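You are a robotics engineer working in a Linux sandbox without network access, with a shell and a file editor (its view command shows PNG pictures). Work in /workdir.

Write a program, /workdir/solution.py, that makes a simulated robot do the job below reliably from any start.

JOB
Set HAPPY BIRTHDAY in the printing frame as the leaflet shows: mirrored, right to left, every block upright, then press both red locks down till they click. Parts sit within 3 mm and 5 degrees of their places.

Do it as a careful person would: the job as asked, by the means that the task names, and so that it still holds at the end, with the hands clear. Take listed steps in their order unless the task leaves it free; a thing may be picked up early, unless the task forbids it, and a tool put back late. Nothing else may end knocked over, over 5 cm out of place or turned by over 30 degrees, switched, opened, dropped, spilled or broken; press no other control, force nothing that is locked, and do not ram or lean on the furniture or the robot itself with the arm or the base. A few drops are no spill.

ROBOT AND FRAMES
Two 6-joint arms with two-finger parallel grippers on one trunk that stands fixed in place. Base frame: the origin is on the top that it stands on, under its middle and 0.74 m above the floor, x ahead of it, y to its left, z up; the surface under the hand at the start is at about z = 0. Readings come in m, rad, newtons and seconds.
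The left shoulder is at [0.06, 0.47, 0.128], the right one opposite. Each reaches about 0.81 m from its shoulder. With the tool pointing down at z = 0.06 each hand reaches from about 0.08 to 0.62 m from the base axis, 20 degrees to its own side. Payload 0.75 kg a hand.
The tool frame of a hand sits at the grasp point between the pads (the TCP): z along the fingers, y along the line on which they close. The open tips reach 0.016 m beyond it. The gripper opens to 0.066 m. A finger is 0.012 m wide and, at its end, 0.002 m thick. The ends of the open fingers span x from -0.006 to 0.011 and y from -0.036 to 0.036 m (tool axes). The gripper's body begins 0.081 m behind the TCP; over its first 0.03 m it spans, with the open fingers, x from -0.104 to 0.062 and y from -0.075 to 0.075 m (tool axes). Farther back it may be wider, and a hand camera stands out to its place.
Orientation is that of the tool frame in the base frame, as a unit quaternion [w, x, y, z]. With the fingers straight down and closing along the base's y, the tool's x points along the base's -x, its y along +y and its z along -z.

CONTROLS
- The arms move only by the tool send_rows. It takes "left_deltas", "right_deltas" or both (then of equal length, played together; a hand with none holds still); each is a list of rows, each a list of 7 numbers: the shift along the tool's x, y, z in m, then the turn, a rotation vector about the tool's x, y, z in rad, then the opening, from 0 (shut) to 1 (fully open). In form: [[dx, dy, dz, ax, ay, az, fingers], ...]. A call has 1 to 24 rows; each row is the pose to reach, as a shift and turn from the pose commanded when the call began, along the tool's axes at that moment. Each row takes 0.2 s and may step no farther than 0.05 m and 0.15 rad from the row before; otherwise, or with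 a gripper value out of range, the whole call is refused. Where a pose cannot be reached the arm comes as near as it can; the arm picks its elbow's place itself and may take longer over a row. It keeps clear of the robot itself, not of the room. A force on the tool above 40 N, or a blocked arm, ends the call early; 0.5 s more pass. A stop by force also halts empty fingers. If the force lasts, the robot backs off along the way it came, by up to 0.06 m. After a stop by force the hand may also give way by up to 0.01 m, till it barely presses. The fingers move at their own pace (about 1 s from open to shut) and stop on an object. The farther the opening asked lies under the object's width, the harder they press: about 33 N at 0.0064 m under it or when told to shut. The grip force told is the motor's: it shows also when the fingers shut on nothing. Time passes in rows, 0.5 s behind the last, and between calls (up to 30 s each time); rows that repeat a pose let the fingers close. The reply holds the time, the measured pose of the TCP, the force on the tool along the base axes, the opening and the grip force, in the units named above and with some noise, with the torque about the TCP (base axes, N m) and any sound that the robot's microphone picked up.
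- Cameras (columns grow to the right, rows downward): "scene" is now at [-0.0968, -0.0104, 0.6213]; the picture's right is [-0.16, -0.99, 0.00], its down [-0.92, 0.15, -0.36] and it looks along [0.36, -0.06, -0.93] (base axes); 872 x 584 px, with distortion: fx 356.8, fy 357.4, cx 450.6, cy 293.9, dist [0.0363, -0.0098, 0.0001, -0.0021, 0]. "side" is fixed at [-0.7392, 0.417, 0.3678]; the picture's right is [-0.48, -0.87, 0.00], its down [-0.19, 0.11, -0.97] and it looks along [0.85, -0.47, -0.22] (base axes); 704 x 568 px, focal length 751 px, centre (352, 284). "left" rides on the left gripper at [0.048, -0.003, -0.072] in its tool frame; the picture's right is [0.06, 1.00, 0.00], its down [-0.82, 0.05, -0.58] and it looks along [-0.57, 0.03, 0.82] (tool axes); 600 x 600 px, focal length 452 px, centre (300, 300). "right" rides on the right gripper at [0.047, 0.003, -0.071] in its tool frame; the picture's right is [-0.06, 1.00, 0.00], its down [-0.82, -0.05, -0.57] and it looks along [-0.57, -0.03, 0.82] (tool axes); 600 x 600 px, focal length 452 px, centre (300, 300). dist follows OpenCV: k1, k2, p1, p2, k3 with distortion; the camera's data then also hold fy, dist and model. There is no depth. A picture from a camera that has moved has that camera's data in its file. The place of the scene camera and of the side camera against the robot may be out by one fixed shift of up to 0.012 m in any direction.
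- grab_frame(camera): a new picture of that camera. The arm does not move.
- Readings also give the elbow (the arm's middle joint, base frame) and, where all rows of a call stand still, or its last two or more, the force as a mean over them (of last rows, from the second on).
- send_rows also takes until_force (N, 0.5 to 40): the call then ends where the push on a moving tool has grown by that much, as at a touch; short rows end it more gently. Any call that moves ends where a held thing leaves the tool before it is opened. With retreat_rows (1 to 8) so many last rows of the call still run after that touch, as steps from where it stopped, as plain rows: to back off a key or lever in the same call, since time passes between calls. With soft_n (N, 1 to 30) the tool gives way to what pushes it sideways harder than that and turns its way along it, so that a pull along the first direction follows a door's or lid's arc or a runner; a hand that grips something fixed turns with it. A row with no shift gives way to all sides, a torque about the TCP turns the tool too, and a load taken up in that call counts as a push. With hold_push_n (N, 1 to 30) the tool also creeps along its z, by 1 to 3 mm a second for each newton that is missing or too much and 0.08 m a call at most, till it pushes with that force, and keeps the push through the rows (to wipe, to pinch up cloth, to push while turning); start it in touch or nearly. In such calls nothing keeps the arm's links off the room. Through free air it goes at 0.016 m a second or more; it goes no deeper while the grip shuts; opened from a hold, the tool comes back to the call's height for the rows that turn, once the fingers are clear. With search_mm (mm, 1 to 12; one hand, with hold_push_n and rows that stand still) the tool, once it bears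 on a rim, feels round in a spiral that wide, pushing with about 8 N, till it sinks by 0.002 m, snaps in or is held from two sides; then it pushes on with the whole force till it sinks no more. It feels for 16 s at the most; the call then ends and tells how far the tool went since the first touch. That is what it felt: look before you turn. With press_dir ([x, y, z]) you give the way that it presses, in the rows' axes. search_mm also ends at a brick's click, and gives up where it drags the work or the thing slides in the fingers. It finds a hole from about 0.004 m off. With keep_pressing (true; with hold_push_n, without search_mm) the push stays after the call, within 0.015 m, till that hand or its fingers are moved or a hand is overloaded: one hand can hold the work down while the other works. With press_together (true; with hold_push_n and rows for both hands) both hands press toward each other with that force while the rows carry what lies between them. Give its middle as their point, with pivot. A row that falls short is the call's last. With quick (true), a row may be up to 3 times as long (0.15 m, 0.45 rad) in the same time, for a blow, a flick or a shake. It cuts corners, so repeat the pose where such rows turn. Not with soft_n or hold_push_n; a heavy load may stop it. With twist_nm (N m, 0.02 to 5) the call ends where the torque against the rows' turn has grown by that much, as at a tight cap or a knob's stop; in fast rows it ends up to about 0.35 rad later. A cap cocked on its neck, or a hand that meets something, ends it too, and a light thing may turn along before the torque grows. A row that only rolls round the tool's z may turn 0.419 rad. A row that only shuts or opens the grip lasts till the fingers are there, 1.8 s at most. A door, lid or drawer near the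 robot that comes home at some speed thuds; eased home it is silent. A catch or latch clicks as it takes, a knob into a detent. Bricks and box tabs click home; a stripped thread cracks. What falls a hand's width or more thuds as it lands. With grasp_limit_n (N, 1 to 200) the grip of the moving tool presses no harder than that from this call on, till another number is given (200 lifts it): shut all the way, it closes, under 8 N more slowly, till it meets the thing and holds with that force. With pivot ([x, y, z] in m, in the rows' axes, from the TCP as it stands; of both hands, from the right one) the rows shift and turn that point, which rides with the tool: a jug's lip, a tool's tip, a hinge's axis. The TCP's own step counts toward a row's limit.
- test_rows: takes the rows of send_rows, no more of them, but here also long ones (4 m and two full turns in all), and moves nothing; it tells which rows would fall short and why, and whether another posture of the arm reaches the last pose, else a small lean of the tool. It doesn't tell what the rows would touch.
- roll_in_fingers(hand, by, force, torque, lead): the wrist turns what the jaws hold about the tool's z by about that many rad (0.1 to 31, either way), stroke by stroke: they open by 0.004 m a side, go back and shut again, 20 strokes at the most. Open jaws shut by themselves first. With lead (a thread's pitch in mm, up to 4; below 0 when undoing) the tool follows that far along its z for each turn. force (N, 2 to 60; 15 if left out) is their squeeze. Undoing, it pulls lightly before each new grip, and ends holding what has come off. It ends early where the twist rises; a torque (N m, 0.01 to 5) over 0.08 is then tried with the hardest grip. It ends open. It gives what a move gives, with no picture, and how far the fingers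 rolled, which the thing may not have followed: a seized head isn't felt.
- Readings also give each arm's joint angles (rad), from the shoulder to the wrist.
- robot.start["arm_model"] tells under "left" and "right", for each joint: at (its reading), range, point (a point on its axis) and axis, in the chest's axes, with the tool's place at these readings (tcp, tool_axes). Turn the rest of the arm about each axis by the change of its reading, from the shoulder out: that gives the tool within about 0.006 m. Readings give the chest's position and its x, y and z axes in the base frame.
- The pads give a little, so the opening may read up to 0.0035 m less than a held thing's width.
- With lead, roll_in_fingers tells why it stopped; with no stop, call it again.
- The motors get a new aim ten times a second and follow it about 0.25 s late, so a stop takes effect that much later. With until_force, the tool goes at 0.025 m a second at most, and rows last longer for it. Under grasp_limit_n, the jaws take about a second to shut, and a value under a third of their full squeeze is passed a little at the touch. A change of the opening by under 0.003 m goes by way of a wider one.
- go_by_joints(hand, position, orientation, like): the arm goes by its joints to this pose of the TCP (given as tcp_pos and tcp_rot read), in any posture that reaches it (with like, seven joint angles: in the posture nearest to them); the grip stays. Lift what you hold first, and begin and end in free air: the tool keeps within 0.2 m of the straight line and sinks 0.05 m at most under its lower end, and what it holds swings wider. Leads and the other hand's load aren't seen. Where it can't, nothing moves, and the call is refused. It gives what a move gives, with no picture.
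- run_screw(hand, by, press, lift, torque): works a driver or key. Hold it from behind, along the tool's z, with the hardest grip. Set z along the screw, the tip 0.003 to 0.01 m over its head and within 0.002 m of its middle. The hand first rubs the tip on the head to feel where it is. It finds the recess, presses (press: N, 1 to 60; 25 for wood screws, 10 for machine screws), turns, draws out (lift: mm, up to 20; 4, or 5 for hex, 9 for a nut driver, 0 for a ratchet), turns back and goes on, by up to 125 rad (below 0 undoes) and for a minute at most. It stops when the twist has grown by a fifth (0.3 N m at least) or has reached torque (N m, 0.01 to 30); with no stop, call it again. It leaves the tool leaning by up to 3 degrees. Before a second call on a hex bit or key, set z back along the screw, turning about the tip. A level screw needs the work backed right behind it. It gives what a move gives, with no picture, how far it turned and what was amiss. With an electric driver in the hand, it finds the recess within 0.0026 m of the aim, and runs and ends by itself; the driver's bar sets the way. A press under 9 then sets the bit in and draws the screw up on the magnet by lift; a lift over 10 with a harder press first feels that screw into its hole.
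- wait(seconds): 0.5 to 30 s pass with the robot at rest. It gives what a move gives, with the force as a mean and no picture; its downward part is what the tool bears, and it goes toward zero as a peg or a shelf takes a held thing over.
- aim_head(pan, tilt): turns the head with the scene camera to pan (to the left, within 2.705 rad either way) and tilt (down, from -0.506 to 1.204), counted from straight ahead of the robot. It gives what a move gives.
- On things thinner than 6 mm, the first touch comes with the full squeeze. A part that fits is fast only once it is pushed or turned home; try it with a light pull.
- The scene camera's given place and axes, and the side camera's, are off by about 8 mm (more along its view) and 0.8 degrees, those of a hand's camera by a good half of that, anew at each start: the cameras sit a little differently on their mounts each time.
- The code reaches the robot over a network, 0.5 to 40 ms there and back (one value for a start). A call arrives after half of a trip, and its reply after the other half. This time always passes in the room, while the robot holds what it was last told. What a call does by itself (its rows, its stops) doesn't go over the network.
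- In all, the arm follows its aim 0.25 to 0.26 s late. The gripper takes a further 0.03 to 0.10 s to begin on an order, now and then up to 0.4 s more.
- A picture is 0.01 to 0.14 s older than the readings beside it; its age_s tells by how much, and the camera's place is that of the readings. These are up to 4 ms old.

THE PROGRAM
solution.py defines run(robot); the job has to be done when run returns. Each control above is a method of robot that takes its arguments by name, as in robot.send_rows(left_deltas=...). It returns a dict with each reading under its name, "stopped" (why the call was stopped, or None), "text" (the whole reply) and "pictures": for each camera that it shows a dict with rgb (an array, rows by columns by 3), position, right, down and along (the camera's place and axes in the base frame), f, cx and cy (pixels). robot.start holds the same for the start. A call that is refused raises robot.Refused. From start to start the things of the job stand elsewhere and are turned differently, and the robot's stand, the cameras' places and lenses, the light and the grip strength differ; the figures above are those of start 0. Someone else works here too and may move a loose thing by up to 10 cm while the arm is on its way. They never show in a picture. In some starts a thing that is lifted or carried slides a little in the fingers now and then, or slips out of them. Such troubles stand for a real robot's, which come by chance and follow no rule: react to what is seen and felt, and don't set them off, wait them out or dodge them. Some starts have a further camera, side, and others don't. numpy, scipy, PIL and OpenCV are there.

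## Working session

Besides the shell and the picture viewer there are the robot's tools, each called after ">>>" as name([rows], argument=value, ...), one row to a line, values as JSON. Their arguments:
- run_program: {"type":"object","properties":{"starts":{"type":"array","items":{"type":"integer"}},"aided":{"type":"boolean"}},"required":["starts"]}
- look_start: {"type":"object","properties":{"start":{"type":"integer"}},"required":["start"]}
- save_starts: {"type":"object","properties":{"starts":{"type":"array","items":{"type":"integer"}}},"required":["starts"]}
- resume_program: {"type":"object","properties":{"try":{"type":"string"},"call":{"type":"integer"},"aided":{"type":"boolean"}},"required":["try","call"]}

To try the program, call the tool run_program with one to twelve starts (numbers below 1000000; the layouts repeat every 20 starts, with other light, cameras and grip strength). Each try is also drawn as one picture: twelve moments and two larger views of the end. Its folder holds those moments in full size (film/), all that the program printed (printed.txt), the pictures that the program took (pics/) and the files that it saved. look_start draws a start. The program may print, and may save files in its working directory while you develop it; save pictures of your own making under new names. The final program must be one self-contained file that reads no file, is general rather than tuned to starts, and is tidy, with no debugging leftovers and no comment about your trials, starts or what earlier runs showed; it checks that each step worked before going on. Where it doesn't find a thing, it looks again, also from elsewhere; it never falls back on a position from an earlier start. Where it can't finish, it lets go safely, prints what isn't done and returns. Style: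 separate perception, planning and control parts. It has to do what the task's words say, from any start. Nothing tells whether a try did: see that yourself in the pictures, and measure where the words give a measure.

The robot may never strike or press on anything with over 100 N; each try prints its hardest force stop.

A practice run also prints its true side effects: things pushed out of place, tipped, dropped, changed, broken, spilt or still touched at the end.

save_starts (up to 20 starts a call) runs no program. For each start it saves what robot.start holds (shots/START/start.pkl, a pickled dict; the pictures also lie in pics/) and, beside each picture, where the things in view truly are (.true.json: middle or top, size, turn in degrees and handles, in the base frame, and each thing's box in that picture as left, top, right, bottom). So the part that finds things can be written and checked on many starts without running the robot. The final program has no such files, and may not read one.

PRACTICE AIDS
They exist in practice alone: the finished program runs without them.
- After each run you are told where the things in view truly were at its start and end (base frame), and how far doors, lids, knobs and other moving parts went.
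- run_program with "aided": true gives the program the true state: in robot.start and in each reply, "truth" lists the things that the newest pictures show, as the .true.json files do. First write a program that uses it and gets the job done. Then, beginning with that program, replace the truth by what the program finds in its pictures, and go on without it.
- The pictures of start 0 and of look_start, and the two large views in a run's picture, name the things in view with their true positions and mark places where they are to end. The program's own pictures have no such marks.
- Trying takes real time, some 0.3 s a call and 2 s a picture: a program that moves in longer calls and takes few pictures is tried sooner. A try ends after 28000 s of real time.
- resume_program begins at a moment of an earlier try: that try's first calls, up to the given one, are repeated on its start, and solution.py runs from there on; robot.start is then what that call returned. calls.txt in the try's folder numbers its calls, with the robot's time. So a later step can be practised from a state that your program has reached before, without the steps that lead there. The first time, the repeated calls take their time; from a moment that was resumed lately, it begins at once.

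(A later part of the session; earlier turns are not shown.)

>>> run_program(starts=[32,33,34,35,36,37,38,39,40,41,42,43], aided=false)

```text
start 32: the program ran to its end; ended at 566 s after 451 calls; force stops 0; side effects: none; picture: runs/023_start32/film.png
truly, at the start (base frame, m): printing frame middle [0.163, -0.006, 0.009], turned -86.0 degrees; candle ornament block middle [0.12, -0.235, 0.02], turned -90.0 degrees; letter h block middle [0.18, -0.175, 0.02], turned -88.0 degrees; letter a block middle [0.173, 0.251, 0.02], turned -100.0 degrees; letter p block middle [0.06, -0.175, 0.02], turned -94.0 degrees; letter p block middle [0.06, -0.295, 0.02], turned -87.0 degrees; letter y block middle [0.24, -0.235, 0.02], turned -88.0 degrees; candle ornament block middle [0.121, 0.317, 0.02], turned -97.0 degrees; letter b block middle [0.062, 0.325, 0.02], turned -93.0 degrees; letter i block middle [0.114, 0.258, 0.02], turned -96.0 degrees; letter r block middle [0.12, -0.175, 0.02], turned -84.0 degrees; letter t block middle [0.106, 0.198, 0.02], turned -101.0 degrees; letter h block middle [0.18, -0.235, 0.02], turned -89.0 degrees; letter d block middle [0.181, 0.31, 0.02], turned -97.0 degrees; letter a block middle [0.06, -0.235, 0.02], turned -92.0 degrees; letter y block middle [0.054, 0.265, 0.02], turned -96.0 degrees
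truly, at the end (base frame, m): printing frame middle [0.163, -0.006, 0.009], turned -86.0 degrees; candle ornament block middle [0.192, -0.079, 0.02], turned -86.0 degrees; letter h block middle [0.138, -0.014, 0.02], turned -86.0 degrees; letter a block middle [0.135, 0.03, 0.02], turned -86.0 degrees; letter p block middle [0.187, 0.007, 0.02], turned -86.0 degrees; letter p block middle [0.188, -0.012, 0.02], turned -86.0 degrees; letter y block middle [0.185, 0.028, 0.02], turned -86.0 degrees; candle ornament block middle [0.184, 0.053, 0.02], turned -86.0 degrees; letter b block middle [0.143, -0.086, 0.02], turned -86.0 degrees; letter i block middle [0.142, -0.07, 0.02], turned -86.0 degrees; letter r block middle [0.141, -0.054, 0.02], turned -86.0 degrees; letter t block middle [0.139, -0.034, 0.02], turned -86.0 degrees; letter h block middle [0.191, -0.054, 0.02], turned -86.0 degrees; letter d block middle [0.136, 0.008, 0.02], turned -86.0 degrees; letter a block middle [0.189, -0.033, 0.02], turned -86.0 degrees; letter y block middle [0.133, 0.052, 0.02], turned -86.0 degrees
candle block in the far row: the candle block no longer lies as it did
Both rows are set and locked.

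start 33: the program ran to its end; ended at 510 s after 422 calls; force stops 0; side effects: none; picture: runs/023_start33/film.png
truly, at the start (base frame, m): printing frame middle [0.173, 0.004, 0.009], turned -77.0 degrees; candle ornament block middle [0.12, -0.235, 0.02], turned -90.0 degrees; letter h block middle [0.18, -0.175, 0.02], turned -88.0 degrees; letter a block middle [0.172, 0.247, 0.02], turned -97.0 degrees; letter p block middle [0.06, -0.175, 0.02], turned -94.0 degrees; letter p block middle [0.06, -0.295, 0.02], turned -87.0 degrees; letter y block middle [0.24, -0.235, 0.02], turned -88.0 degrees; candle ornament block middle [0.116, 0.311, 0.02], turned -94.0 degrees; letter b block middle [0.056, 0.315, 0.02], turned -90.0 degrees; letter i block middle [0.112, 0.251, 0.02], turned -93.0 degrees; letter r block middle [0.12, -0.175, 0.02], turned -84.0 degrees; letter t block middle [0.108, 0.191, 0.02], turned -97.0 degrees; letter h block middle [0.18, -0.235, 0.02], turned -89.0 degrees; letter d block middle [0.176, 0.307, 0.02], turned -94.0 degrees; letter a block middle [0.06, -0.235, 0.02], turned -92.0 degrees; letter y block middle [0.052, 0.255, 0.02], turned -93.0 degrees
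truly, at the end (base frame, m): printing frame middle [0.173, 0.004, 0.009], turned -77.0 degrees; candle ornament block middle [0.213, -0.063, 0.02], turned -77.0 degrees; letter h block middle [0.149, -0.007, 0.02], turned -77.0 degrees; letter a block middle [0.14, 0.036, 0.02], turned -77.0 degrees; letter p block middle [0.194, 0.021, 0.02], turned -77.0 degrees; letter p block middle [0.198, 0.003, 0.02], turned -77.0 degrees; letter y block middle [0.19, 0.041, 0.02], turned -77.0 degrees; candle ornament block middle [0.184, 0.066, 0.02], turned -77.0 degrees; letter b block middle [0.165, -0.078, 0.02], turned -77.0 degrees; letter i block middle [0.162, -0.062, 0.02], turned -77.0 degrees; letter r block middle [0.158, -0.046, 0.02], turned -77.0 degrees; letter t block middle [0.154, -0.027, 0.02], turned -77.0 degrees; letter h block middle [0.208, -0.039, 0.02], turned -77.0 degrees; letter d block middle [0.145, 0.014, 0.02], turned -77.0 degrees; letter a block middle [0.203, -0.018, 0.02], turned -77.0 degrees; letter y block middle [0.135, 0.058, 0.02], turned -77.0 degrees
Both rows are set and locked.

start 34: the program ran to its end; ended at 500 s after 412 calls; force stops 0; side effects: none; picture: runs/023_start34/film.png
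truly, at the start (base frame, m): printing frame middle [0.172, 0.003, 0.009], turned -93.0 degrees; candle ornament block middle [0.12, -0.235, 0.02], turned -86.0 degrees; letter h block middle [0.176, -0.171, 0.02], turned -84.0 degrees; letter a block middle [0.174, 0.249, 0.02], turned -95.0 degrees; letter p block middle [0.056, -0.18, 0.02], turned -90.0 degrees; letter p block middle [0.065, -0.299, 0.02], turned -82.0 degrees; letter y block middle [0.24, -0.227, 0.02], turned -84.0 degrees; candle ornament block middle [0.117, 0.312, 0.02], turned -92.0 degrees; letter b block middle [0.057, 0.314, 0.02], turned -89.0 degrees; letter i block middle [0.114, 0.252, 0.02], turned -92.0 degrees; letter r block middle [0.116, -0.175, 0.02], turned -80.0 degrees; letter t block middle [0.112, 0.192, 0.02], turned -96.0 degrees; letter h block middle [0.18, -0.231, 0.02], turned -85.0 degrees; letter d block middle [0.177, 0.309, 0.02], turned -93.0 degrees; letter a block middle [0.061, -0.24, 0.02], turned -88.0 degrees; letter y block middle [0.054, 0.254, 0.02], turned -91.0 degrees
truly, at the end (base frame, m): printing frame middle [0.172, 0.003, 0.009], turned -93.0 degrees; candle ornament block middle [0.193, -0.073, 0.02], turned -93.0 degrees; letter h block middle [0.146, -0.002, 0.02], turned -93.0 degrees; letter a block middle [0.149, 0.042, 0.02], turned -93.0 degrees; letter p block middle [0.198, 0.013, 0.02], turned -93.0 degrees; letter p block middle [0.196, -0.006, 0.02], turned -93.0 degrees; letter y block middle [0.198, 0.034, 0.02], turned -93.0 degrees; candle ornament block middle [0.2, 0.059, 0.02], turned -93.0 degrees; letter b block middle [0.143, -0.075, 0.02], turned -93.0 degrees; letter i block middle [0.144, -0.059, 0.02],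 turned -93.0 degrees; letter r block middle [0.144, -0.042, 0.02], turned -93.0 degrees; letter t block middle [0.146, -0.022, 0.02], turned -93.0 degrees; letter h block middle [0.194, -0.049, 0.02], turned -93.0 degrees; letter d block middle [0.148, 0.019, 0.02], turned -93.0 degrees; letter a block middle [0.196, -0.027, 0.02], turned -93.0 degrees; letter y block middle [0.15, 0.064, 0.02], turned -93.0 degrees
Both rows are set and locked.

start 35: the program ran to its end; ended at 522 s after 421 calls; force stops 0; side effects: none; picture: runs/023_start35/film.png
truly, at the start (base frame, m): printing frame middle [0.185, 0.013, 0.009], turned -94.0 degrees; candle ornament block middle [0.123, -0.228, 0.02], turned -89.0 degrees; letter h block middle [0.182, -0.167, 0.02], turned -87.0 degrees; letter a block middle [0.181, 0.249, 0.02], turned -94.0 degrees; letter p block middle [0.062, -0.17, 0.02], turned -93.0 degrees; letter p block middle [0.065, -0.29, 0.02], turned -85.0 degrees; letter y block middle [0.243, -0.225, 0.02], turned -87.0 degrees; candle ornament block middle [0.122, 0.31, 0.02], turned -91.0 degrees; letter b block middle [0.062, 0.311, 0.02], turned -87.0 degrees; letter i block middle [0.121, 0.25, 0.02], turned -91.0 degrees; letter r block middle [0.122, -0.168, 0.02], turned -83.0 degrees; letter t block middle [0.12, 0.19, 0.02], turned -95.0 degrees; letter h block middle [0.183, -0.227, 0.02], turned -88.0 degrees; letter d block middle [0.182, 0.309, 0.02], turned -91.0 degrees; letter a block middle [0.063, -0.23, 0.02], turned -90.0 degrees; letter y block middle [0.061, 0.251, 0.02], turned -90.0 degrees
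truly, at the end (base frame, m): printing frame middle [0.185, 0.013, 0.009], turned -94.0 degrees; candle ornament block middle [0.205, -0.063, 0.02], turned -94.0 degrees; letter h block middle [0.16, 0.009, 0.02], turned -94.0 degrees; letter a block middle [0.163, 0.052, 0.02], turned -94.0 degrees; letter p block middle [0.21, 0.023, 0.02], turned -94.0 degrees; letter p block middle [0.209, 0.004, 0.02], turned -94.0 degrees; letter y block middle [0.212, 0.044, 0.02], turned -94.0 degrees; candle ornament block middle [0.214, 0.069, 0.02], turned -94.0 degrees; letter b block middle [0.155, -0.064, 0.02], turned -94.0 degrees; letter i block middle [0.156, -0.048, 0.02], turned -94.0 degrees; letter r block middle [0.157, -0.031, 0.02], turned -94.0 degrees; letter t block middle [0.159, -0.011, 0.02], turned -94.0 degrees; letter h block middle [0.206, -0.039, 0.02], turned -94.0 degrees; letter d block middle [0.161, 0.03, 0.02], turned -94.0 degrees; letter a block middle [0.208, -0.017, 0.02], turned -94.0 degrees; letter y block middle [0.164, 0.075, 0.02], turned -94.0 degrees
Both rows are set and locked.

start 36: the program ran to its end; ended at 511 s after 423 calls; force stops 0; side effects: none; picture: runs/023_start36/film.png
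truly, at the start (base frame, m): printing frame middle [0.153, 0.004, 0.009], turned -97.0 degrees; candle ornament block middle [0.12, -0.235, 0.02], turned -90.0 degrees; letter h block middle [0.18, -0.175, 0.02], turned -88.0 degrees; letter a block middle [0.172, 0.245, 0.02], turned -96.0 degrees; letter p block middle [0.06, -0.175, 0.02], turned -94.0 degrees; letter p block middle [0.06, -0.295, 0.02], turned -87.0 degrees; letter y block middle [0.24, -0.235, 0.02], turned -88.0 degrees; candle ornament block middle [0.116, 0.308, 0.02], turned -93.0 degrees; letter b block middle [0.056, 0.312, 0.02], turned -90.0 degrees; letter i block middle [0.112, 0.248, 0.02], turned -93.0 degrees; letter r block middle [0.12, -0.175, 0.02], turned -84.0 degrees; letter t block middle [0.109, 0.189, 0.02], turned -97.0 degrees; letter h block middle [0.18, -0.235, 0.02], turned -89.0 degrees; letter d block middle [0.176, 0.305, 0.02], turned -94.0 degrees; letter a block middle [0.06, -0.235, 0.02], turned -92.0 degrees; letter y block middle [0.052, 0.252, 0.02], turned -92.0 degrees
truly, at the end (base frame, m): printing frame middle [0.153, 0.004, 0.009], turned -97.0 degrees; candle ornament block middle [0.169, -0.074, 0.02], turned -97.0 degrees; letter h block middle [0.128, 0.001, 0.02], turned -97.0 degrees; letter a block middle [0.133, 0.044, 0.02], turned -97.0 degrees; letter p block middle [0.18, 0.012, 0.02], turned -97.0 degrees; letter p block middle [0.177, -0.007, 0.02], turned -97.0 degrees; letter y block middle [0.182, 0.033, 0.02], turned -97.0 degrees; candle ornament block middle [0.185, 0.057, 0.02], turned -97.0 degrees; letter b block middle [0.12, -0.072, 0.02], turned -97.0 degrees; letter i block middle [0.122, -0.056, 0.02], turned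 -97.0 degrees; letter r block middle [0.123, -0.039, 0.02], turned -97.0 degrees; letter t block middle [0.126, -0.019, 0.02], turned -97.0 degrees; letter h block middle [0.172, -0.049, 0.02], turned -97.0 degrees; letter d block middle [0.131, 0.022, 0.02], turned -97.0 degrees; letter a block middle [0.175, -0.027, 0.02], turned -97.0 degrees; letter y block middle [0.136, 0.066, 0.02], turned -97.0 degrees
Both rows are set and locked.

start 37: the program ran to its end; ended at 495 s after 419 calls; force stops 0; side effects: none; picture: runs/023_start37/film.png
truly, at the start (base frame, m): printing frame middle [0.151, -0.018, 0.009], turned -90.0 degrees; candle ornament block middle [0.12, -0.235, 0.02], turned -90.0 degrees; letter h block middle [0.18, -0.175, 0.02], turned -88.0 degrees; letter a block middle [0.178, 0.222, 0.02], turned -90.0 degrees; letter p block middle [0.06, -0.175, 0.02], turned -94.0 degrees; letter p block middle [0.06, -0.295, 0.02], turned -87.0 degrees; letter y block middle [0.24, -0.235, 0.02], turned -88.0 degrees; candle ornament block middle [0.116, 0.28, 0.02], turned -87.0 degrees; letter b block middle [0.056, 0.277, 0.02], turned -84.0 degrees; letter i block middle [0.119, 0.22, 0.02], turned -87.0 degrees; letter r block middle [0.12, -0.175, 0.02], turned -84.0 degrees; letter t block middle [0.121, 0.16, 0.02], turned -91.0 degrees; letter h block middle [0.18, -0.235, 0.02], turned -89.0 degrees; letter d block middle [0.176, 0.282, 0.02], turned -88.0 degrees; letter a block middle [0.06, -0.235, 0.02], turned -92.0 degrees; letter y block middle [0.059, 0.217, 0.02], turned -86.0 degrees
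truly, at the end (base frame, m): printing frame middle [0.151, -0.018, 0.009], turned -90.0 degrees; candle ornament block middle [0.175, -0.092, 0.02], turned -90.0 degrees; letter h block middle [0.125, -0.023, 0.02], turned -90.0 degrees; letter a block middle [0.126, 0.02, 0.02], turned -90.0 degrees; letter p block middle [0.176, -0.006, 0.02], turned -90.0 degrees; letter p block middle [0.176, -0.025, 0.02], turned -90.0 degrees; letter y block middle [0.176, 0.015, 0.02], turned -90.0 degrees; candle ornament block middle [0.176, 0.04, 0.02], turned -90.0 degrees; letter b block middle [0.125, -0.096, 0.02], turned -90.0 degrees; letter i block middle [0.126, -0.08, 0.02], turned -90.0 degrees; letter r block middle [0.125, -0.063, 0.02], turned -90.0 degrees; letter t block middle [0.125, -0.043, 0.02], turned -90.0 degrees; letter h block middle [0.176, -0.068, 0.02], turned -90.0 degrees; letter d block middle [0.126, -0.002, 0.02], turned -90.0 degrees; letter a block middle [0.176, -0.046, 0.02], turned -90.0 degrees; letter y block middle [0.126, 0.043, 0.02], turned -90.0 degrees
Both rows are set and locked.

start 38: the program ran to its end; ended at 545 s after 456 calls; force stops 0; side effects: none; picture: runs/023_start38/film.png
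truly, at the start (base frame, m): printing frame middle [0.161, -0.003, 0.009], turned -108.0 degrees; candle ornament block middle [0.124, -0.235, 0.02], turned -90.0 degrees; letter h block middle [0.184, -0.175, 0.02], turned -88.0 degrees; letter a block middle [0.184, 0.24, 0.02], turned -93.0 degrees; letter p block middle [0.064, -0.175, 0.02], turned -94.0 degrees; letter p block middle [0.065, -0.295, 0.02], turned -86.0 degrees; letter y block middle [0.244, -0.234, 0.02], turned -88.0 degrees; candle ornament block middle [0.124, 0.301, 0.02], turned -90.0 degrees; letter b block middle [0.064, 0.301, 0.02], turned -87.0 degrees; letter i block middle [0.124, 0.241, 0.02], turned -90.0 degrees; letter r block middle [0.124, -0.175, 0.02], turned -84.0 degrees; letter t block middle [0.124, 0.181, 0.02], turned -94.0 degrees; letter h block middle [0.184, -0.235, 0.02], turned -89.0 degrees; letter d block middle [0.184, 0.3, 0.02], turned -91.0 degrees; letter a block middle [0.064, -0.235, 0.02], turned -92.0 degrees; letter y block middle [0.064, 0.241, 0.02], turned -89.0 degrees
truly, at the end (base frame, m): printing frame middle [0.161, -0.003, 0.009], turned -108.0 degrees; candle ornament block middle [0.162, -0.081, 0.02], turned -108.0 degrees; letter h block middle [0.135, -0.001, 0.02], turned -108.0 degrees; letter a block middle [0.149, 0.041, 0.02], turned -108.0 degrees; letter p block middle [0.188, 0.001, 0.02], turned -108.0 degrees; letter p block middle [0.182, -0.017, 0.02], turned -108.0 degrees; letter y block middle [0.194, 0.02, 0.02], turned -108.0 degrees; candle ornament block middle [0.202, 0.044, 0.02], turned -108.0 degrees; letter b block middle [0.113, -0.07, 0.02], turned -108.0 degrees; letter i block middle [0.118, -0.055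, 0.02], turned -108.0 degrees; letter r block middle [0.123, -0.039, 0.02], turned -108.0 degrees; letter t block middle [0.129, -0.02, 0.02], turned -108.0 degrees; letter h block middle [0.17, -0.058, 0.02], turned -108.0 degrees; letter d block middle [0.142, 0.02, 0.02], turned -108.0 degrees; letter a block middle [0.176, -0.037, 0.02], turned -108.0 degrees; letter y block middle [0.155, 0.062, 0.02], turned -107.0 degrees
candle block in the far row: the candle block no longer lies as it did
Both rows are set and locked.

start 39: the program ran to its end; ended at 495 s after 423 calls; force stops 0; side effects: none; picture: runs/023_start39/film.png
truly, at the start (base frame, m): printing frame middle [0.15, 0.0, 0.009], turned -84.0 degrees; candle ornament block middle [0.12, -0.235, 0.02], turned -90.0 degrees; letter h block middle [0.18, -0.175, 0.02], turned -88.0 degrees; letter a block middle [0.177, 0.224, 0.02], turned -94.0 degrees; letter p block middle [0.06, -0.175, 0.02], turned -94.0 degrees; letter p block middle [0.06, -0.295, 0.02], turned -87.0 degrees; letter y block middle [0.24, -0.235, 0.02], turned -88.0 degrees; candle ornament block middle [0.119, 0.285, 0.02], turned -91.0 degrees; letter b block middle [0.059, 0.287, 0.02], turned -87.0 degrees; letter i block middle [0.117, 0.225, 0.02], turned -91.0 degrees; letter r block middle [0.12, -0.175, 0.02], turned -84.0 degrees; letter t block middle [0.116, 0.165, 0.02], turned -95.0 degrees; letter h block middle [0.18, -0.235, 0.02], turned -89.0 degrees; letter d block middle [0.179, 0.284, 0.02], turned -91.0 degrees; letter a block middle [0.06, -0.235, 0.02], turned -92.0 degrees; letter y block middle [0.057, 0.227, 0.02], turned -90.0 degrees
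truly, at the end (base frame, m): printing frame middle [0.15, 0.0, 0.009], turned -84.0 degrees; candle ornament block middle [0.183, -0.072, 0.02], turned -84.0 degrees; letter h block middle [0.126, -0.009, 0.02], turned -84.0 degrees; letter a block middle [0.122, 0.035, 0.02], turned -84.0 degrees; letter p block middle [0.174, 0.014, 0.02], turned -84.0 degrees; letter p block middle [0.176, -0.005, 0.02], turned -84.0 degrees; letter y block middle [0.172, 0.035, 0.02], turned -84.0 degrees; candle ornament block middle [0.169, 0.06, 0.02], turned -84.0 degrees; letter b block middle [0.134, -0.081, 0.02], turned -84.0 degrees; letter i block middle [0.132, -0.065, 0.02], turned -84.0 degrees; letter r block middle [0.13, -0.049, 0.02], turned -84.0 degrees; letter t block middle [0.129, -0.029, 0.02], turned -84.0 degrees; letter h block middle [0.181, -0.047, 0.02], turned -84.0 degrees; letter d block middle [0.124, 0.013, 0.02], turned -84.0 degrees; letter a block middle [0.178, -0.026, 0.02], turned -84.0 degrees; letter y block middle [0.119, 0.057, 0.02], turned -84.0 degrees
Both rows are set and locked.

start 40: the program ran to its end; ended at 568 s after 462 calls; force stops 0; side effects: none; picture: runs/023_start40/film.png
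truly, at the start (base frame, m): printing frame middle [0.161, 0.001, 0.009], turned -91.0 degrees; candle ornament block middle [0.12, -0.235, 0.02], turned -90.0 degrees; letter h block middle [0.18, -0.175, 0.02], turned -88.0 degrees; letter a block middle [0.175, 0.24, 0.02], turned -93.0 degrees; letter p block middle [0.06, -0.175, 0.02], turned -94.0 degrees; letter p block middle [0.06, -0.295, 0.02], turned -87.0 degrees; letter y block middle [0.24, -0.235, 0.02], turned -88.0 degrees; candle ornament block middle [0.115, 0.3, 0.02], turned -91.0 degrees; letter b block middle [0.055, 0.301, 0.02], turned -87.0 degrees; letter i block middle [0.115, 0.24, 0.02], turned -90.0 degrees; letter r block middle [0.12, -0.175, 0.02], turned -84.0 degrees; letter t block middle [0.114, 0.18, 0.02], turned -94.0 degrees; letter h block middle [0.18, -0.235, 0.02], turned -89.0 degrees; letter d block middle [0.175, 0.3, 0.02], turned -91.0 degrees; letter a block middle [0.06, -0.235, 0.02], turned -92.0 degrees; letter y block middle [0.055, 0.241, 0.02], turned -90.0 degrees
truly, at the end (base frame, m): printing frame middle [0.161, 0.001, 0.009], turned -91.0 degrees; candle ornament block middle [0.185, -0.074, 0.02], turned -91.0 degrees; letter h block middle [0.136, -0.004, 0.02], turned -91.0 degrees; letter a block middle [0.137, 0.039, 0.02], turned -91.0 degrees; letter p block middle [0.186, 0.013, 0.02], turned -91.0 degrees; letter p block middle [0.186, -0.006, 0.02], turned -91.0 degrees; letter y block middle [0.187, 0.033, 0.02], turned -91.0 degrees; candle ornament block middle [0.187, 0.058, 0.02], turned -91.0 degrees; letter b block middle [0.135, -0.077, 0.02], turned -91.0 degrees; letter i block middle [0.135, -0.061, 0.02], turned -91.0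 degrees; letter r block middle [0.135, -0.044, 0.02], turned -91.0 degrees; letter t block middle [0.135, -0.024, 0.02], turned -91.0 degrees; letter h block middle [0.185, -0.049, 0.02], turned -91.0 degrees; letter d block middle [0.136, 0.017, 0.02], turned -91.0 degrees; letter a block middle [0.185, -0.027, 0.02], turned -91.0 degrees; letter y block middle [0.137, 0.062, 0.02], turned -91.0 degrees
candle block in the far row: the candle block no longer lies as it did
Both rows are set and locked.

start 41: the program ran to its end; ended at 521 s after 448 calls; force stops 0; side effects: none; picture: runs/023_start41/film.png
truly, at the start (base frame, m): printing frame middle [0.156, -0.012, 0.009], turned -91.0 degrees; candle ornament block middle [0.12, -0.235, 0.02], turned -90.0 degrees; letter h block middle [0.18, -0.175, 0.02], turned -88.0 degrees; letter a block middle [0.173, 0.241, 0.02], turned -95.0 degrees; letter p block middle [0.06, -0.175, 0.02], turned -94.0 degrees; letter p block middle [0.06, -0.295, 0.02], turned -87.0 degrees; letter y block middle [0.24, -0.235, 0.02], turned -88.0 degrees; candle ornament block middle [0.115, 0.303, 0.02], turned -92.0 degrees; letter b block middle [0.055, 0.306, 0.02], turned -88.0 degrees; letter i block middle [0.113, 0.243, 0.02], turned -92.0 degrees; letter r block middle [0.12, -0.175, 0.02], turned -84.0 degrees; letter t block middle [0.11, 0.183, 0.02], turned -96.0 degrees; letter h block middle [0.18, -0.235, 0.02], turned -89.0 degrees; letter d block middle [0.175, 0.301, 0.02], turned -92.0 degrees; letter a block middle [0.06, -0.235, 0.02], turned -92.0 degrees; letter y block middle [0.053, 0.246, 0.02], turned -91.0 degrees
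truly, at the end (base frame, m): printing frame middle [0.156, -0.012, 0.009], turned -91.0 degrees; candle ornament block middle [0.179, -0.088, 0.02], turned -91.0 degrees; letter h block middle [0.131, -0.018, 0.02], turned -91.0 degrees; letter a block middle [0.132, 0.026, 0.02], turned -91.0 degrees; letter p block middle [0.181, -0.001, 0.02], turned -91.0 degrees; letter p block middle [0.181, -0.02, 0.02], turned -91.0 degrees; letter y block middle [0.182, 0.019, 0.02], turned -91.0 degrees; candle ornament block middle [0.183, 0.044, 0.02], turned -91.0 degrees; letter b block middle [0.13, -0.091, 0.02], turned -91.0 degrees; letter i block middle [0.13, -0.074, 0.02], turned -91.0 degrees; letter r block middle [0.13, -0.058, 0.02], turned -91.0 degrees; letter t block middle [0.131, -0.038, 0.02], turned -91.0 degrees; letter h block middle [0.18, -0.063, 0.02], turned -91.0 degrees; letter d block middle [0.132, 0.004, 0.02], turned -91.0 degrees; letter a block middle [0.18, -0.041, 0.02], turned -91.0 degrees; letter y block middle [0.133, 0.048, 0.02], turned -91.0 degrees
Both rows are set and locked.

start 42: the program ran to its end; ended at 566 s after 477 calls; force stops 0; side effects: none; picture: runs/023_start42/film.png
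truly, at the start (base frame, m): printing frame middle [0.168, 0.015, 0.009], turned -91.0 degrees; candle ornament block middle [0.114, -0.251, 0.02], turned -85.0 degrees; letter h block middle [0.168, -0.186, 0.02], turned -83.0 degrees; letter a block middle [0.178, 0.245, 0.02], turned -92.0 degrees; letter p block middle [0.048, -0.196, 0.02], turned -89.0 degrees; letter p block middle [0.059, -0.316, 0.02], turned -81.0 degrees; letter y block middle [0.233, -0.24, 0.02], turned -83.0 degrees; candle ornament block middle [0.118, 0.305, 0.02], turned -89.0 degrees; letter b block middle [0.058, 0.304, 0.02], turned -86.0 degrees; letter i block middle [0.118, 0.245, 0.02], turned -89.0 degrees; letter r block middle [0.108, -0.191, 0.02], turned -79.0 degrees; letter t block middle [0.119, 0.185, 0.02], turned -93.0 degrees; letter h block middle [0.173, -0.245, 0.02], turned -84.0 degrees; letter d block middle [0.178, 0.305, 0.02], turned -90.0 degrees; letter a block middle [0.054, -0.256, 0.02], turned -87.0 degrees; letter y block middle [0.058, 0.244, 0.02], turned -88.0 degrees
truly, at the end (base frame, m): printing frame middle [0.168, 0.015, 0.009], turned -91.0 degrees; candle ornament block middle [0.192, -0.06, 0.02], turned -91.0 degrees; letter h block middle [0.142, 0.01, 0.02], turned -91.0 degrees; letter a block middle [0.143, 0.053, 0.02], turned -91.0 degrees; letter p block middle [0.192, 0.027, 0.02], turned -91.0 degrees; letter p block middle [0.192, 0.008, 0.02], turned -91.0 degrees; letter y block middle [0.193, 0.047, 0.02], turned -90.0 degrees; candle ornament block middle [0.193, 0.072, 0.02], turned -91.0 degrees; letter b block middle [0.142, -0.063, 0.02], turned -91.0 degrees; letter i block middle [0.142, -0.047, 0.02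], turned -91.0 degrees; letter r block middle [0.142, -0.031, 0.02], turned -91.0 degrees; letter t block middle [0.142, -0.011, 0.02], turned -91.0 degrees; letter h block middle [0.192, -0.035, 0.02], turned -91.0 degrees; letter d block middle [0.143, 0.031, 0.02], turned -91.0 degrees; letter a block middle [0.193, -0.013, 0.02], turned -91.0 degrees; letter y block middle [0.143, 0.076, 0.02], turned -91.0 degrees
T in the near row: the T has slipped out of the fingers
T in the near row: stopped in row 1 (left hand): the held thing left the tool; the commanded pose is now the measured one
lock in the far row: a pose is out of the right arm's reach
Both rows are set and locked.

start 43: the program ran to its end; ended at 503 s after 410 calls; force stops 0; side effects: none; picture: runs/023_start43/film.png
truly, at the start (base frame, m): printing frame middle [0.156, 0.001, 0.009], turned -97.0 degrees; candle ornament block middle [0.12, -0.235, 0.02], turned -90.0 degrees; letter h block middle [0.18, -0.175, 0.02], turned -88.0 degrees; letter a block middle [0.18, 0.235, 0.02], turned -93.0 degrees; letter p block middle [0.06, -0.175, 0.02], turned -94.0 degrees; letter p block middle [0.06, -0.295, 0.02], turned -87.0 degrees; letter y block middle [0.24, -0.235, 0.02], turned -88.0 degrees; candle ornament block middle [0.12, 0.295, 0.02], turned -90.0 degrees; letter b block middle [0.06, 0.295, 0.02], turned -86.0 degrees; letter i block middle [0.12, 0.235, 0.02], turned -89.0 degrees; letter r block middle [0.12, -0.175, 0.02], turned -84.0 degrees; letter t block middle [0.12, 0.175, 0.02], turned -94.0 degrees; letter h block middle [0.18, -0.235, 0.02], turned -89.0 degrees; letter d block middle [0.18, 0.295, 0.02], turned -90.0 degrees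; letter a block middle [0.06, -0.235, 0.02], turned -92.0 degrees; letter y block middle [0.06, 0.235, 0.02], turned -89.0 degrees
truly, at the end (base frame, m): printing frame middle [0.185, -0.008, 0.009], turned -104.0 degrees; candle ornament block middle [0.191, -0.086, 0.02], turned -104.0 degrees; letter h block middle [0.159, -0.008, 0.02], turned -104.0 degrees; letter a block middle [0.17, 0.035, 0.02], turned -104.0 degrees; letter p block middle [0.212, -0.002, 0.02], turned -104.0 degrees; letter p block middle [0.207, -0.021, 0.02], turned -104.0 degrees; letter y block middle [0.216, 0.018, 0.02], turned -104.0 degrees; candle ornament block middle [0.223, 0.042, 0.02], turned -104.0 degrees; letter b block middle [0.142, -0.079, 0.02], turned -104.0 degrees; letter i block middle [0.146, -0.063, 0.02], turned -104.0 degrees; letter r block middle [0.15, -0.047, 0.02], turned -104.0 degrees; letter t block middle [0.154, -0.027, 0.02], turned -104.0 degrees; letter h block middle [0.197, -0.063, 0.02], turned -104.0 degrees; letter d block middle [0.164, 0.013, 0.02], turned -104.0 degrees; letter a block middle [0.202, -0.041, 0.02], turned -104.0 degrees; letter y block middle [0.175, 0.057, 0.02], turned -104.0 degrees
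Both rows are set and locked.
```

```bash
cd /workdir && ls runs/023_start42 runs/023_start42/film | head -40; ls runs/023_start42/pics | wc -l; ls runs/023_start42/pics | tail -4; cat runs/023_start42/printed.txt; grep -n -i "click\|snap\|thud" runs/023_start42/calls.txt | head; head -5 runs/023_start42/calls.txt | cut -c1-300
```

```text
runs/023_start42:
calls.txt
film
film.png
pics
printed.txt
solution.py

runs/023_start42/film:
00_0s.png
01_27s.png
02_58s.png
03_86s.png
04_112s.png
05_145s.png
06_182s.png
07_232s.png
08_292s.png
09_385s.png
10_475s.png
11_566s.png
252
514_left.json
514_left.png
517_left.json
517_left.png
T in the near row: the T has slipped out of the fingers
T in the near row: stopped in row 1 (left hand): the held thing left the tool; the commanded pose is now the measured one
lock in the far row: a pose is out of the right arm's reach
Both rows are set and locked.
1 3.0 s send_rows
2 8.3 s send_rows
3 9.3 s send_rows
4 10.2 s send_rows
5 10.9 s go_by_joints
```

View /workdir/runs/023_start42/film.png

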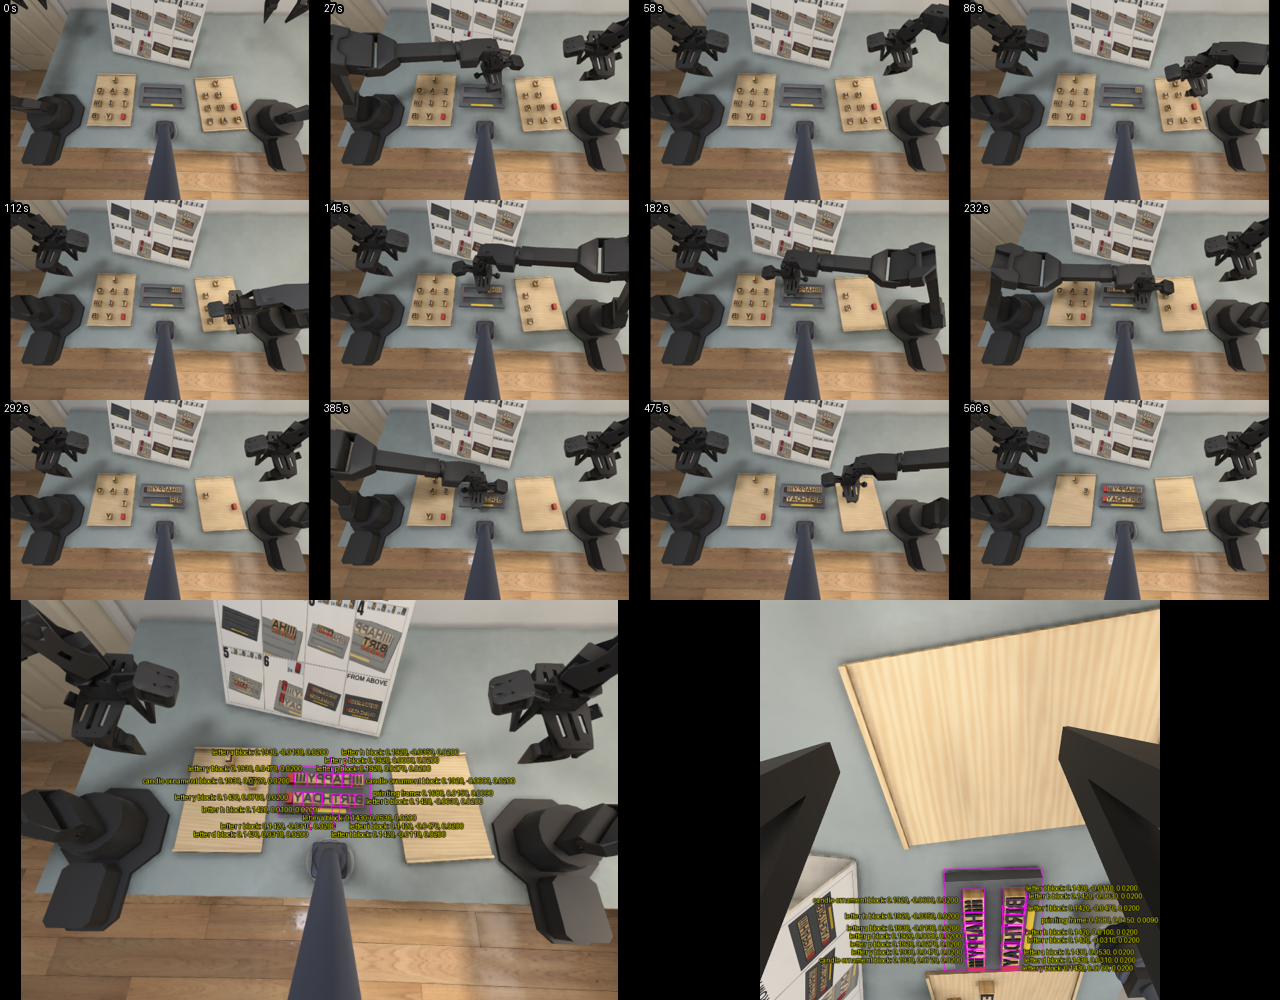

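```bash
cd /workdir && cat > t54.py <<'E'
import sys,glob,cv2,numpy as np
run=sys.argv[1]
ims=[]
for d in sorted(glob.glob(f'runs/{run}_start*'),key=lambda s:int(s.split('start')[1])):
    ps=sorted(glob.glob(d+'/pics/*_left.png')+glob.glob(d+'/pics/*_right.png'))
    im=cv2.imread(ps[-1]); im=cv2.resize(im,(400,400),interpolation=cv2.INTER_AREA)
    cv2.putText(im,d.split('_')[-1],(5,20),0,0.7,(0,255,255),2); ims.append(im)
while len(ims)%4: ims.append(ims[0]*0)
cv2.imwrite(f'v/ends_{run}.png',np.vstack([np.hstack(ims[i:i+4]) for i in range(0,len(ims),4)]))
E
python3 t54.py 023
```

```text
(no output)
```

View /workdir/v/ends_023.png

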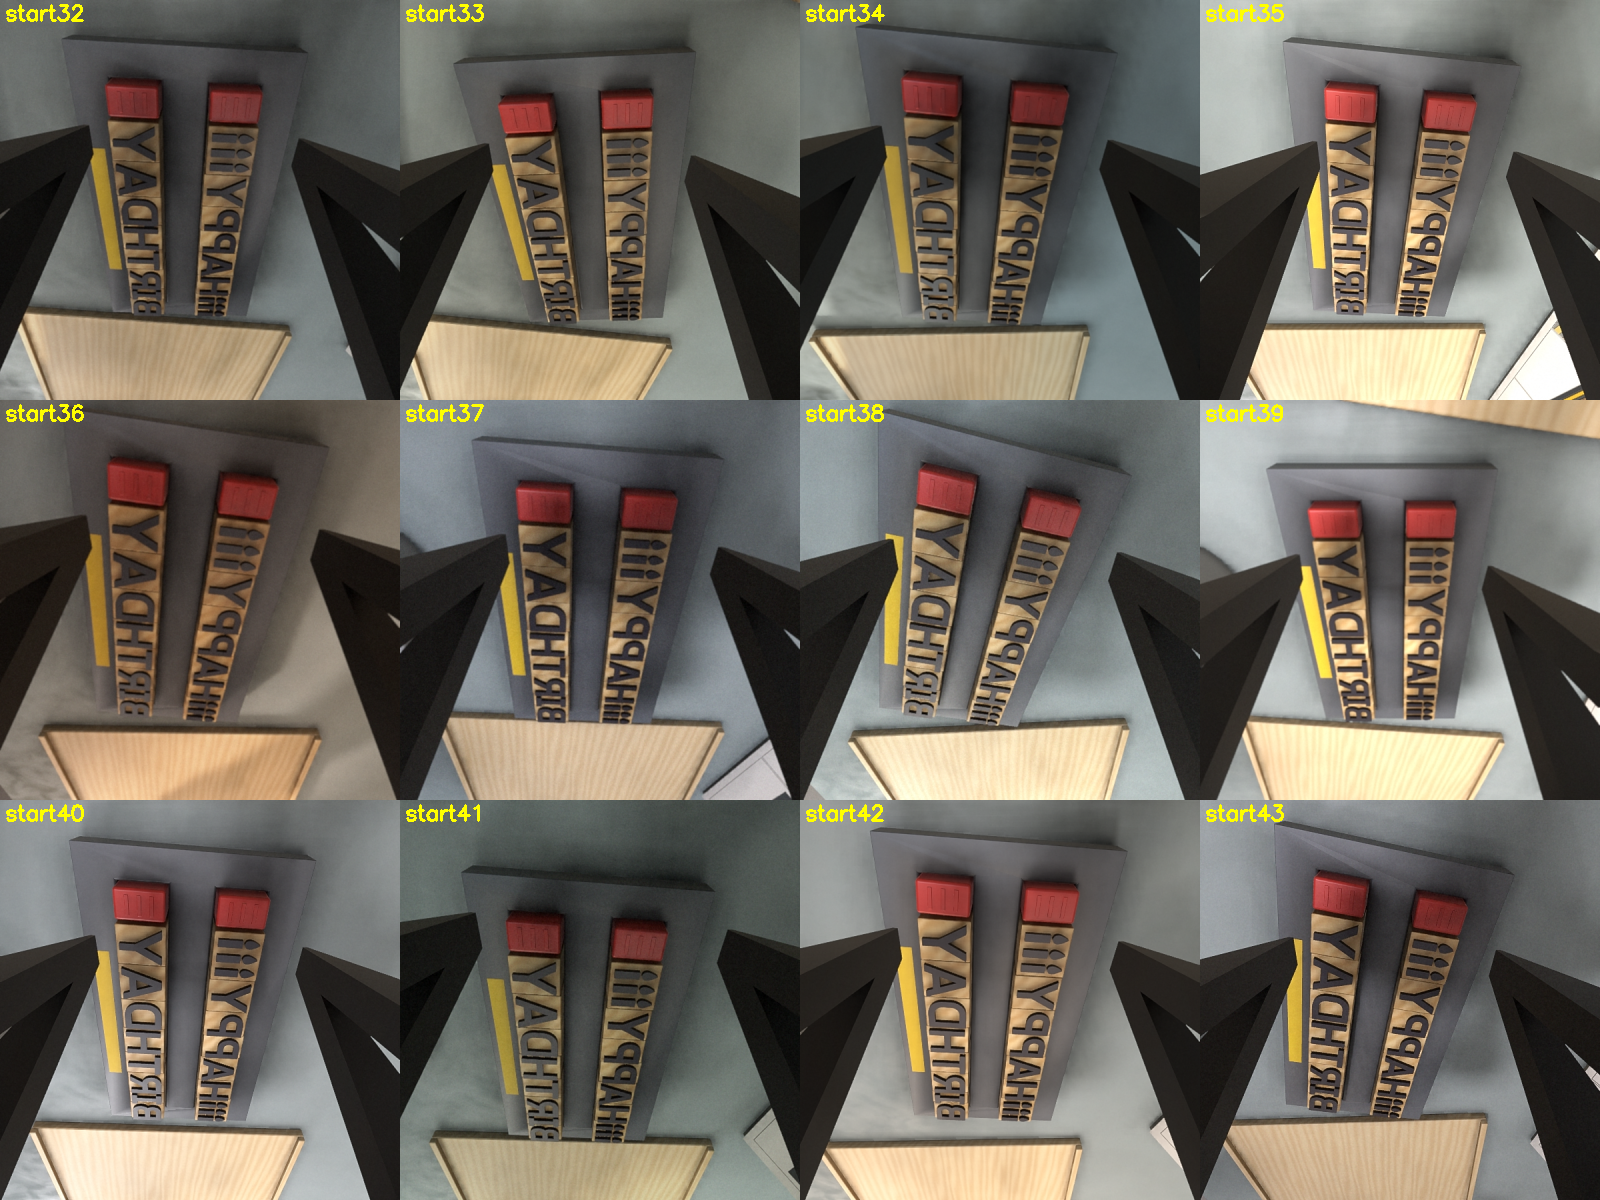

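```bash
cd /workdir && cat > t55.py <<'E'
import sys,glob,cv2,numpy as np
rows=[]
for s in (32,38,40,43):
    fs=sorted(glob.glob(f'runs/023_start{s}/film/*.png'))[:4]
    row=[]
    for f in fs:
        im=cv2.imread(f); h,w=im.shape[:2]
        im=im[int(h*.25):int(h*.8),int(w*.25):int(w*.9)]; im=cv2.resize(im,(400,230))
        cv2.putText(im,f"{s} "+f.split('/')[-1][3:-4],(5,20),0,0.6,(0,255,255),2); row.append(im)
    rows.append(np.hstack(row))
cv2.imwrite('v/early_023.png',np.vstack(rows))
E
python3 t55.py; awk '$2>60 && $2<125' runs/023_start32/calls.txt | awk '{printf "%s:%s:%s ",$1,$2,substr($4,1,4)}'; echo; ls runs/023_start32/pics | grep png | head -30 | tr '\n' ' '
```

```text
38:60.9:send 39:61.0:grab 40:63.3:send 41:63.3:grab 42:64.0:test 43:65.9:send 44:66.0:grab 45:66.5:test 46:67.8:send 47:67.9:grab 48:69.5:send 49:70.8:send 50:72.6:send 51:75.3:send 52:75.4:grab 53:76.8:send 54:76.8:grab 55:78.2:send 56:79.8:send 57:80.7:send 58:82.7:send 59:82.7:grab 60:82.8:test 61:85.4:send 62:85.4:grab 63:85.9:test 64:87.2:send 65:87.3:grab 66:88.7:send 67:89.6:send 68:90.9:send 69:92.7:send 70:95.4:send 71:95.5:grab 72:96.5:send 73:97.8:send 74:97.8:grab 75:98.8:send 76:100.4:send 77:101.9:send 78:102.9:send 79:104.6:send 80:104.7:grab 81:104.8:test 82:108.0:send 83:108.0:grab 84:108.3:test 85:109.7:send 86:109.7:grab 87:111.3:send 88:112.7:send 89:114.4:send 90:117.8:send 91:117.8:grab 92:119.2:send 93:119.2:grab 94:120.6:send 95:122.2:send 96:123.1:send 
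000_left.png 000_right.png 000_scene.png 000_side.png 013_scene.png 015_left.png 018_left.png 020_left.png 022_left.png 025_left.png 027_left.png 029_left.png 034_right.png 037_right.png 039_right.png 041_right.png 044_right.png 046_right.png 048_right.png 052_right.png 055_right.png 062_right.png 064_right.png 070_right.png 073_right.png 077_right.png 084_right.png 088_right.png 095_right.png 099_right.png 
```

View /workdir/v/early_023.png

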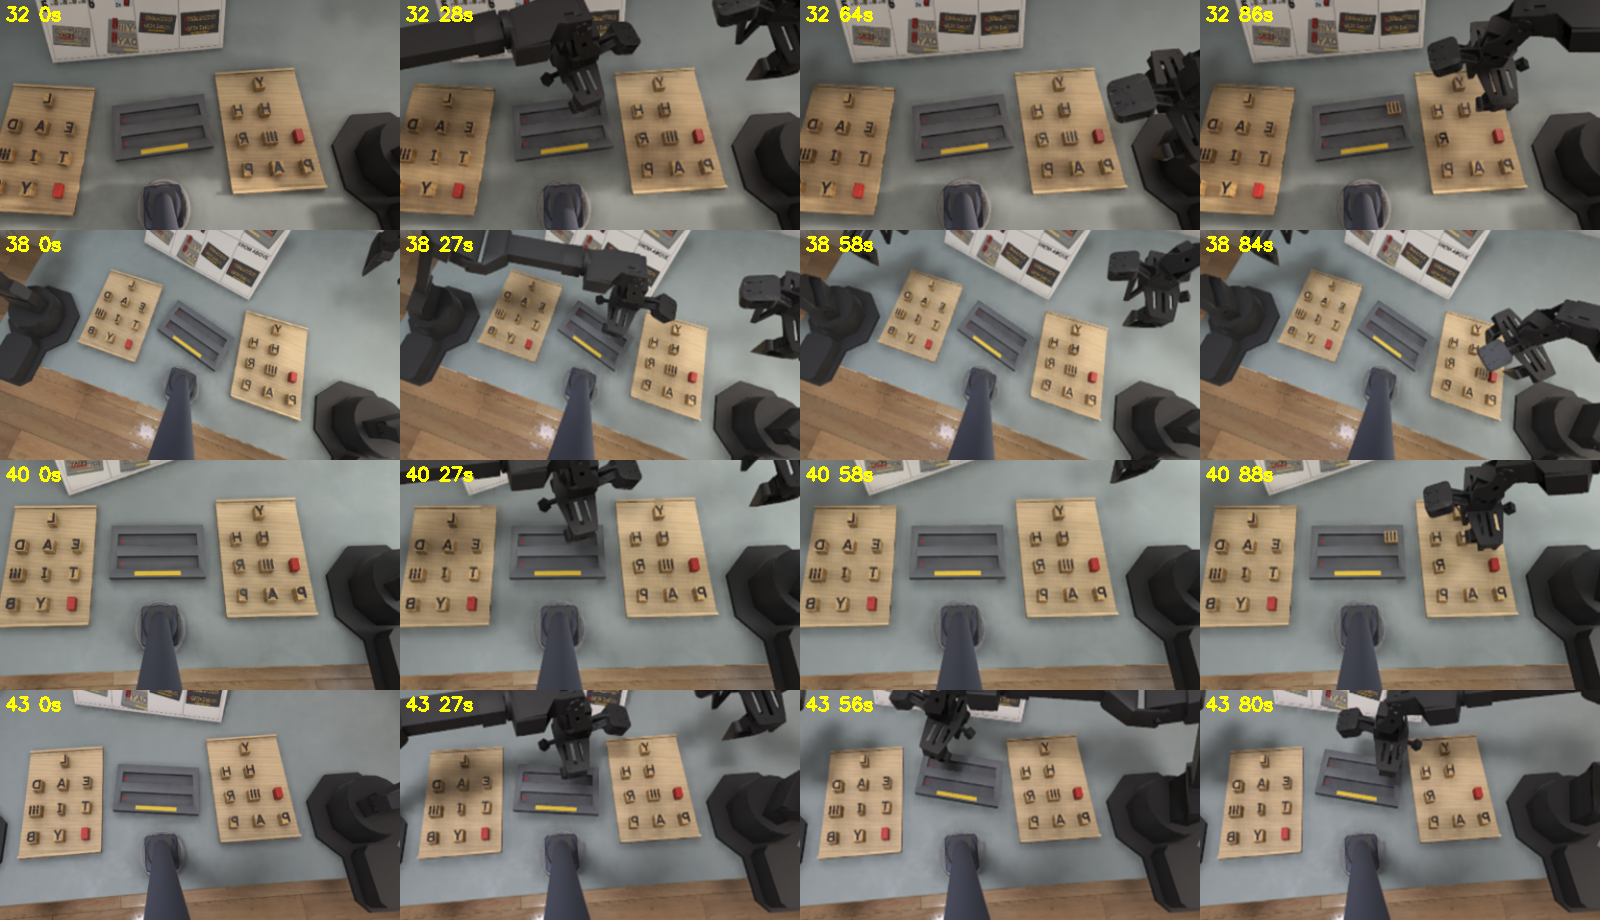

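```bash
cd /workdir && cat > t55.py <<'E'
import sys,glob,cv2,numpy as np
rows=[]
for s in (32,38,40):
    fs=sorted(glob.glob(f'runs/023_start{s}/film/*.png'))[4:9]
    row=[]
    for f in fs:
        im=cv2.imread(f); h,w=im.shape[:2]
        im=im[int(h*.25):int(h*.8),int(w*.12):int(w*.62)]; im=cv2.resize(im,(340,250))
        cv2.putText(im,f"{s} "+f.split('/')[-1][3:-4],(5,20),0,0.6,(0,255,255),2); row.append(im)
    rows.append(np.hstack(row))
cv2.imwrite('v/early_023.png',np.vstack(rows))
E
python3 t55.py; for s in 32 38 40; do ls runs/023_start$s/pics | grep png | sed 's/.png//; s/_left/L/; s/_right/R/' | sed -n 10,75p | tr '\n' ' '; echo; done
```

```text
025L 027L 029L 034R 037R 039R 041R 044R 046R 048R 052R 055R 062R 064R 070R 073R 077R 084R 088R 095R 099R 102R 108R 110R 116R 120R 123R 129R 131R 137R 140R 143R 150R 155R 161R 165R 168R 174R 176R 182R 188L 191L 194L 197L 199L 204L 206L 208L 213L 215L 217L 222L 227L 230L 238L 241L 245L 250L 253L 259L 262L 265L 273L 275L 281L 287R 
025L 027L 029L 034R 037R 039R 041R 044R 046R 048R 052R 055R 059R 061R 064R 069R 072R 075R 078R 085R 087R 094R 098R 101R 111R 115R 123R 126R 129R 135R 137R 144R 148R 151R 159R 161R 170R 173R 176R 182R 184R 189R 193R 196R 202R 205R 210R 216L 219L 224L 227L 233L 236L 239L 245L 247L 260L 263L 266L 273L 275L 281L 286R 289R 295R 297R 
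025L 027L 029L 034R 037R 039R 041R 044R 046R 048R 052R 055R 062R 065R 072R 075R 079R 088R 091R 097R 100R 103R 111R 113R 120R 123R 127R 133R 135R 143R 146R 149R 155R 157R 164R 167R 171R 180R 183R 193R 198L 202L 205L 207L 209L 214L 216L 219L 221L 224L 227L 234L 236L 243L 246L 250L 255L 257L 264L 267L 270L 276L 278L 283L 289R 292R 
```

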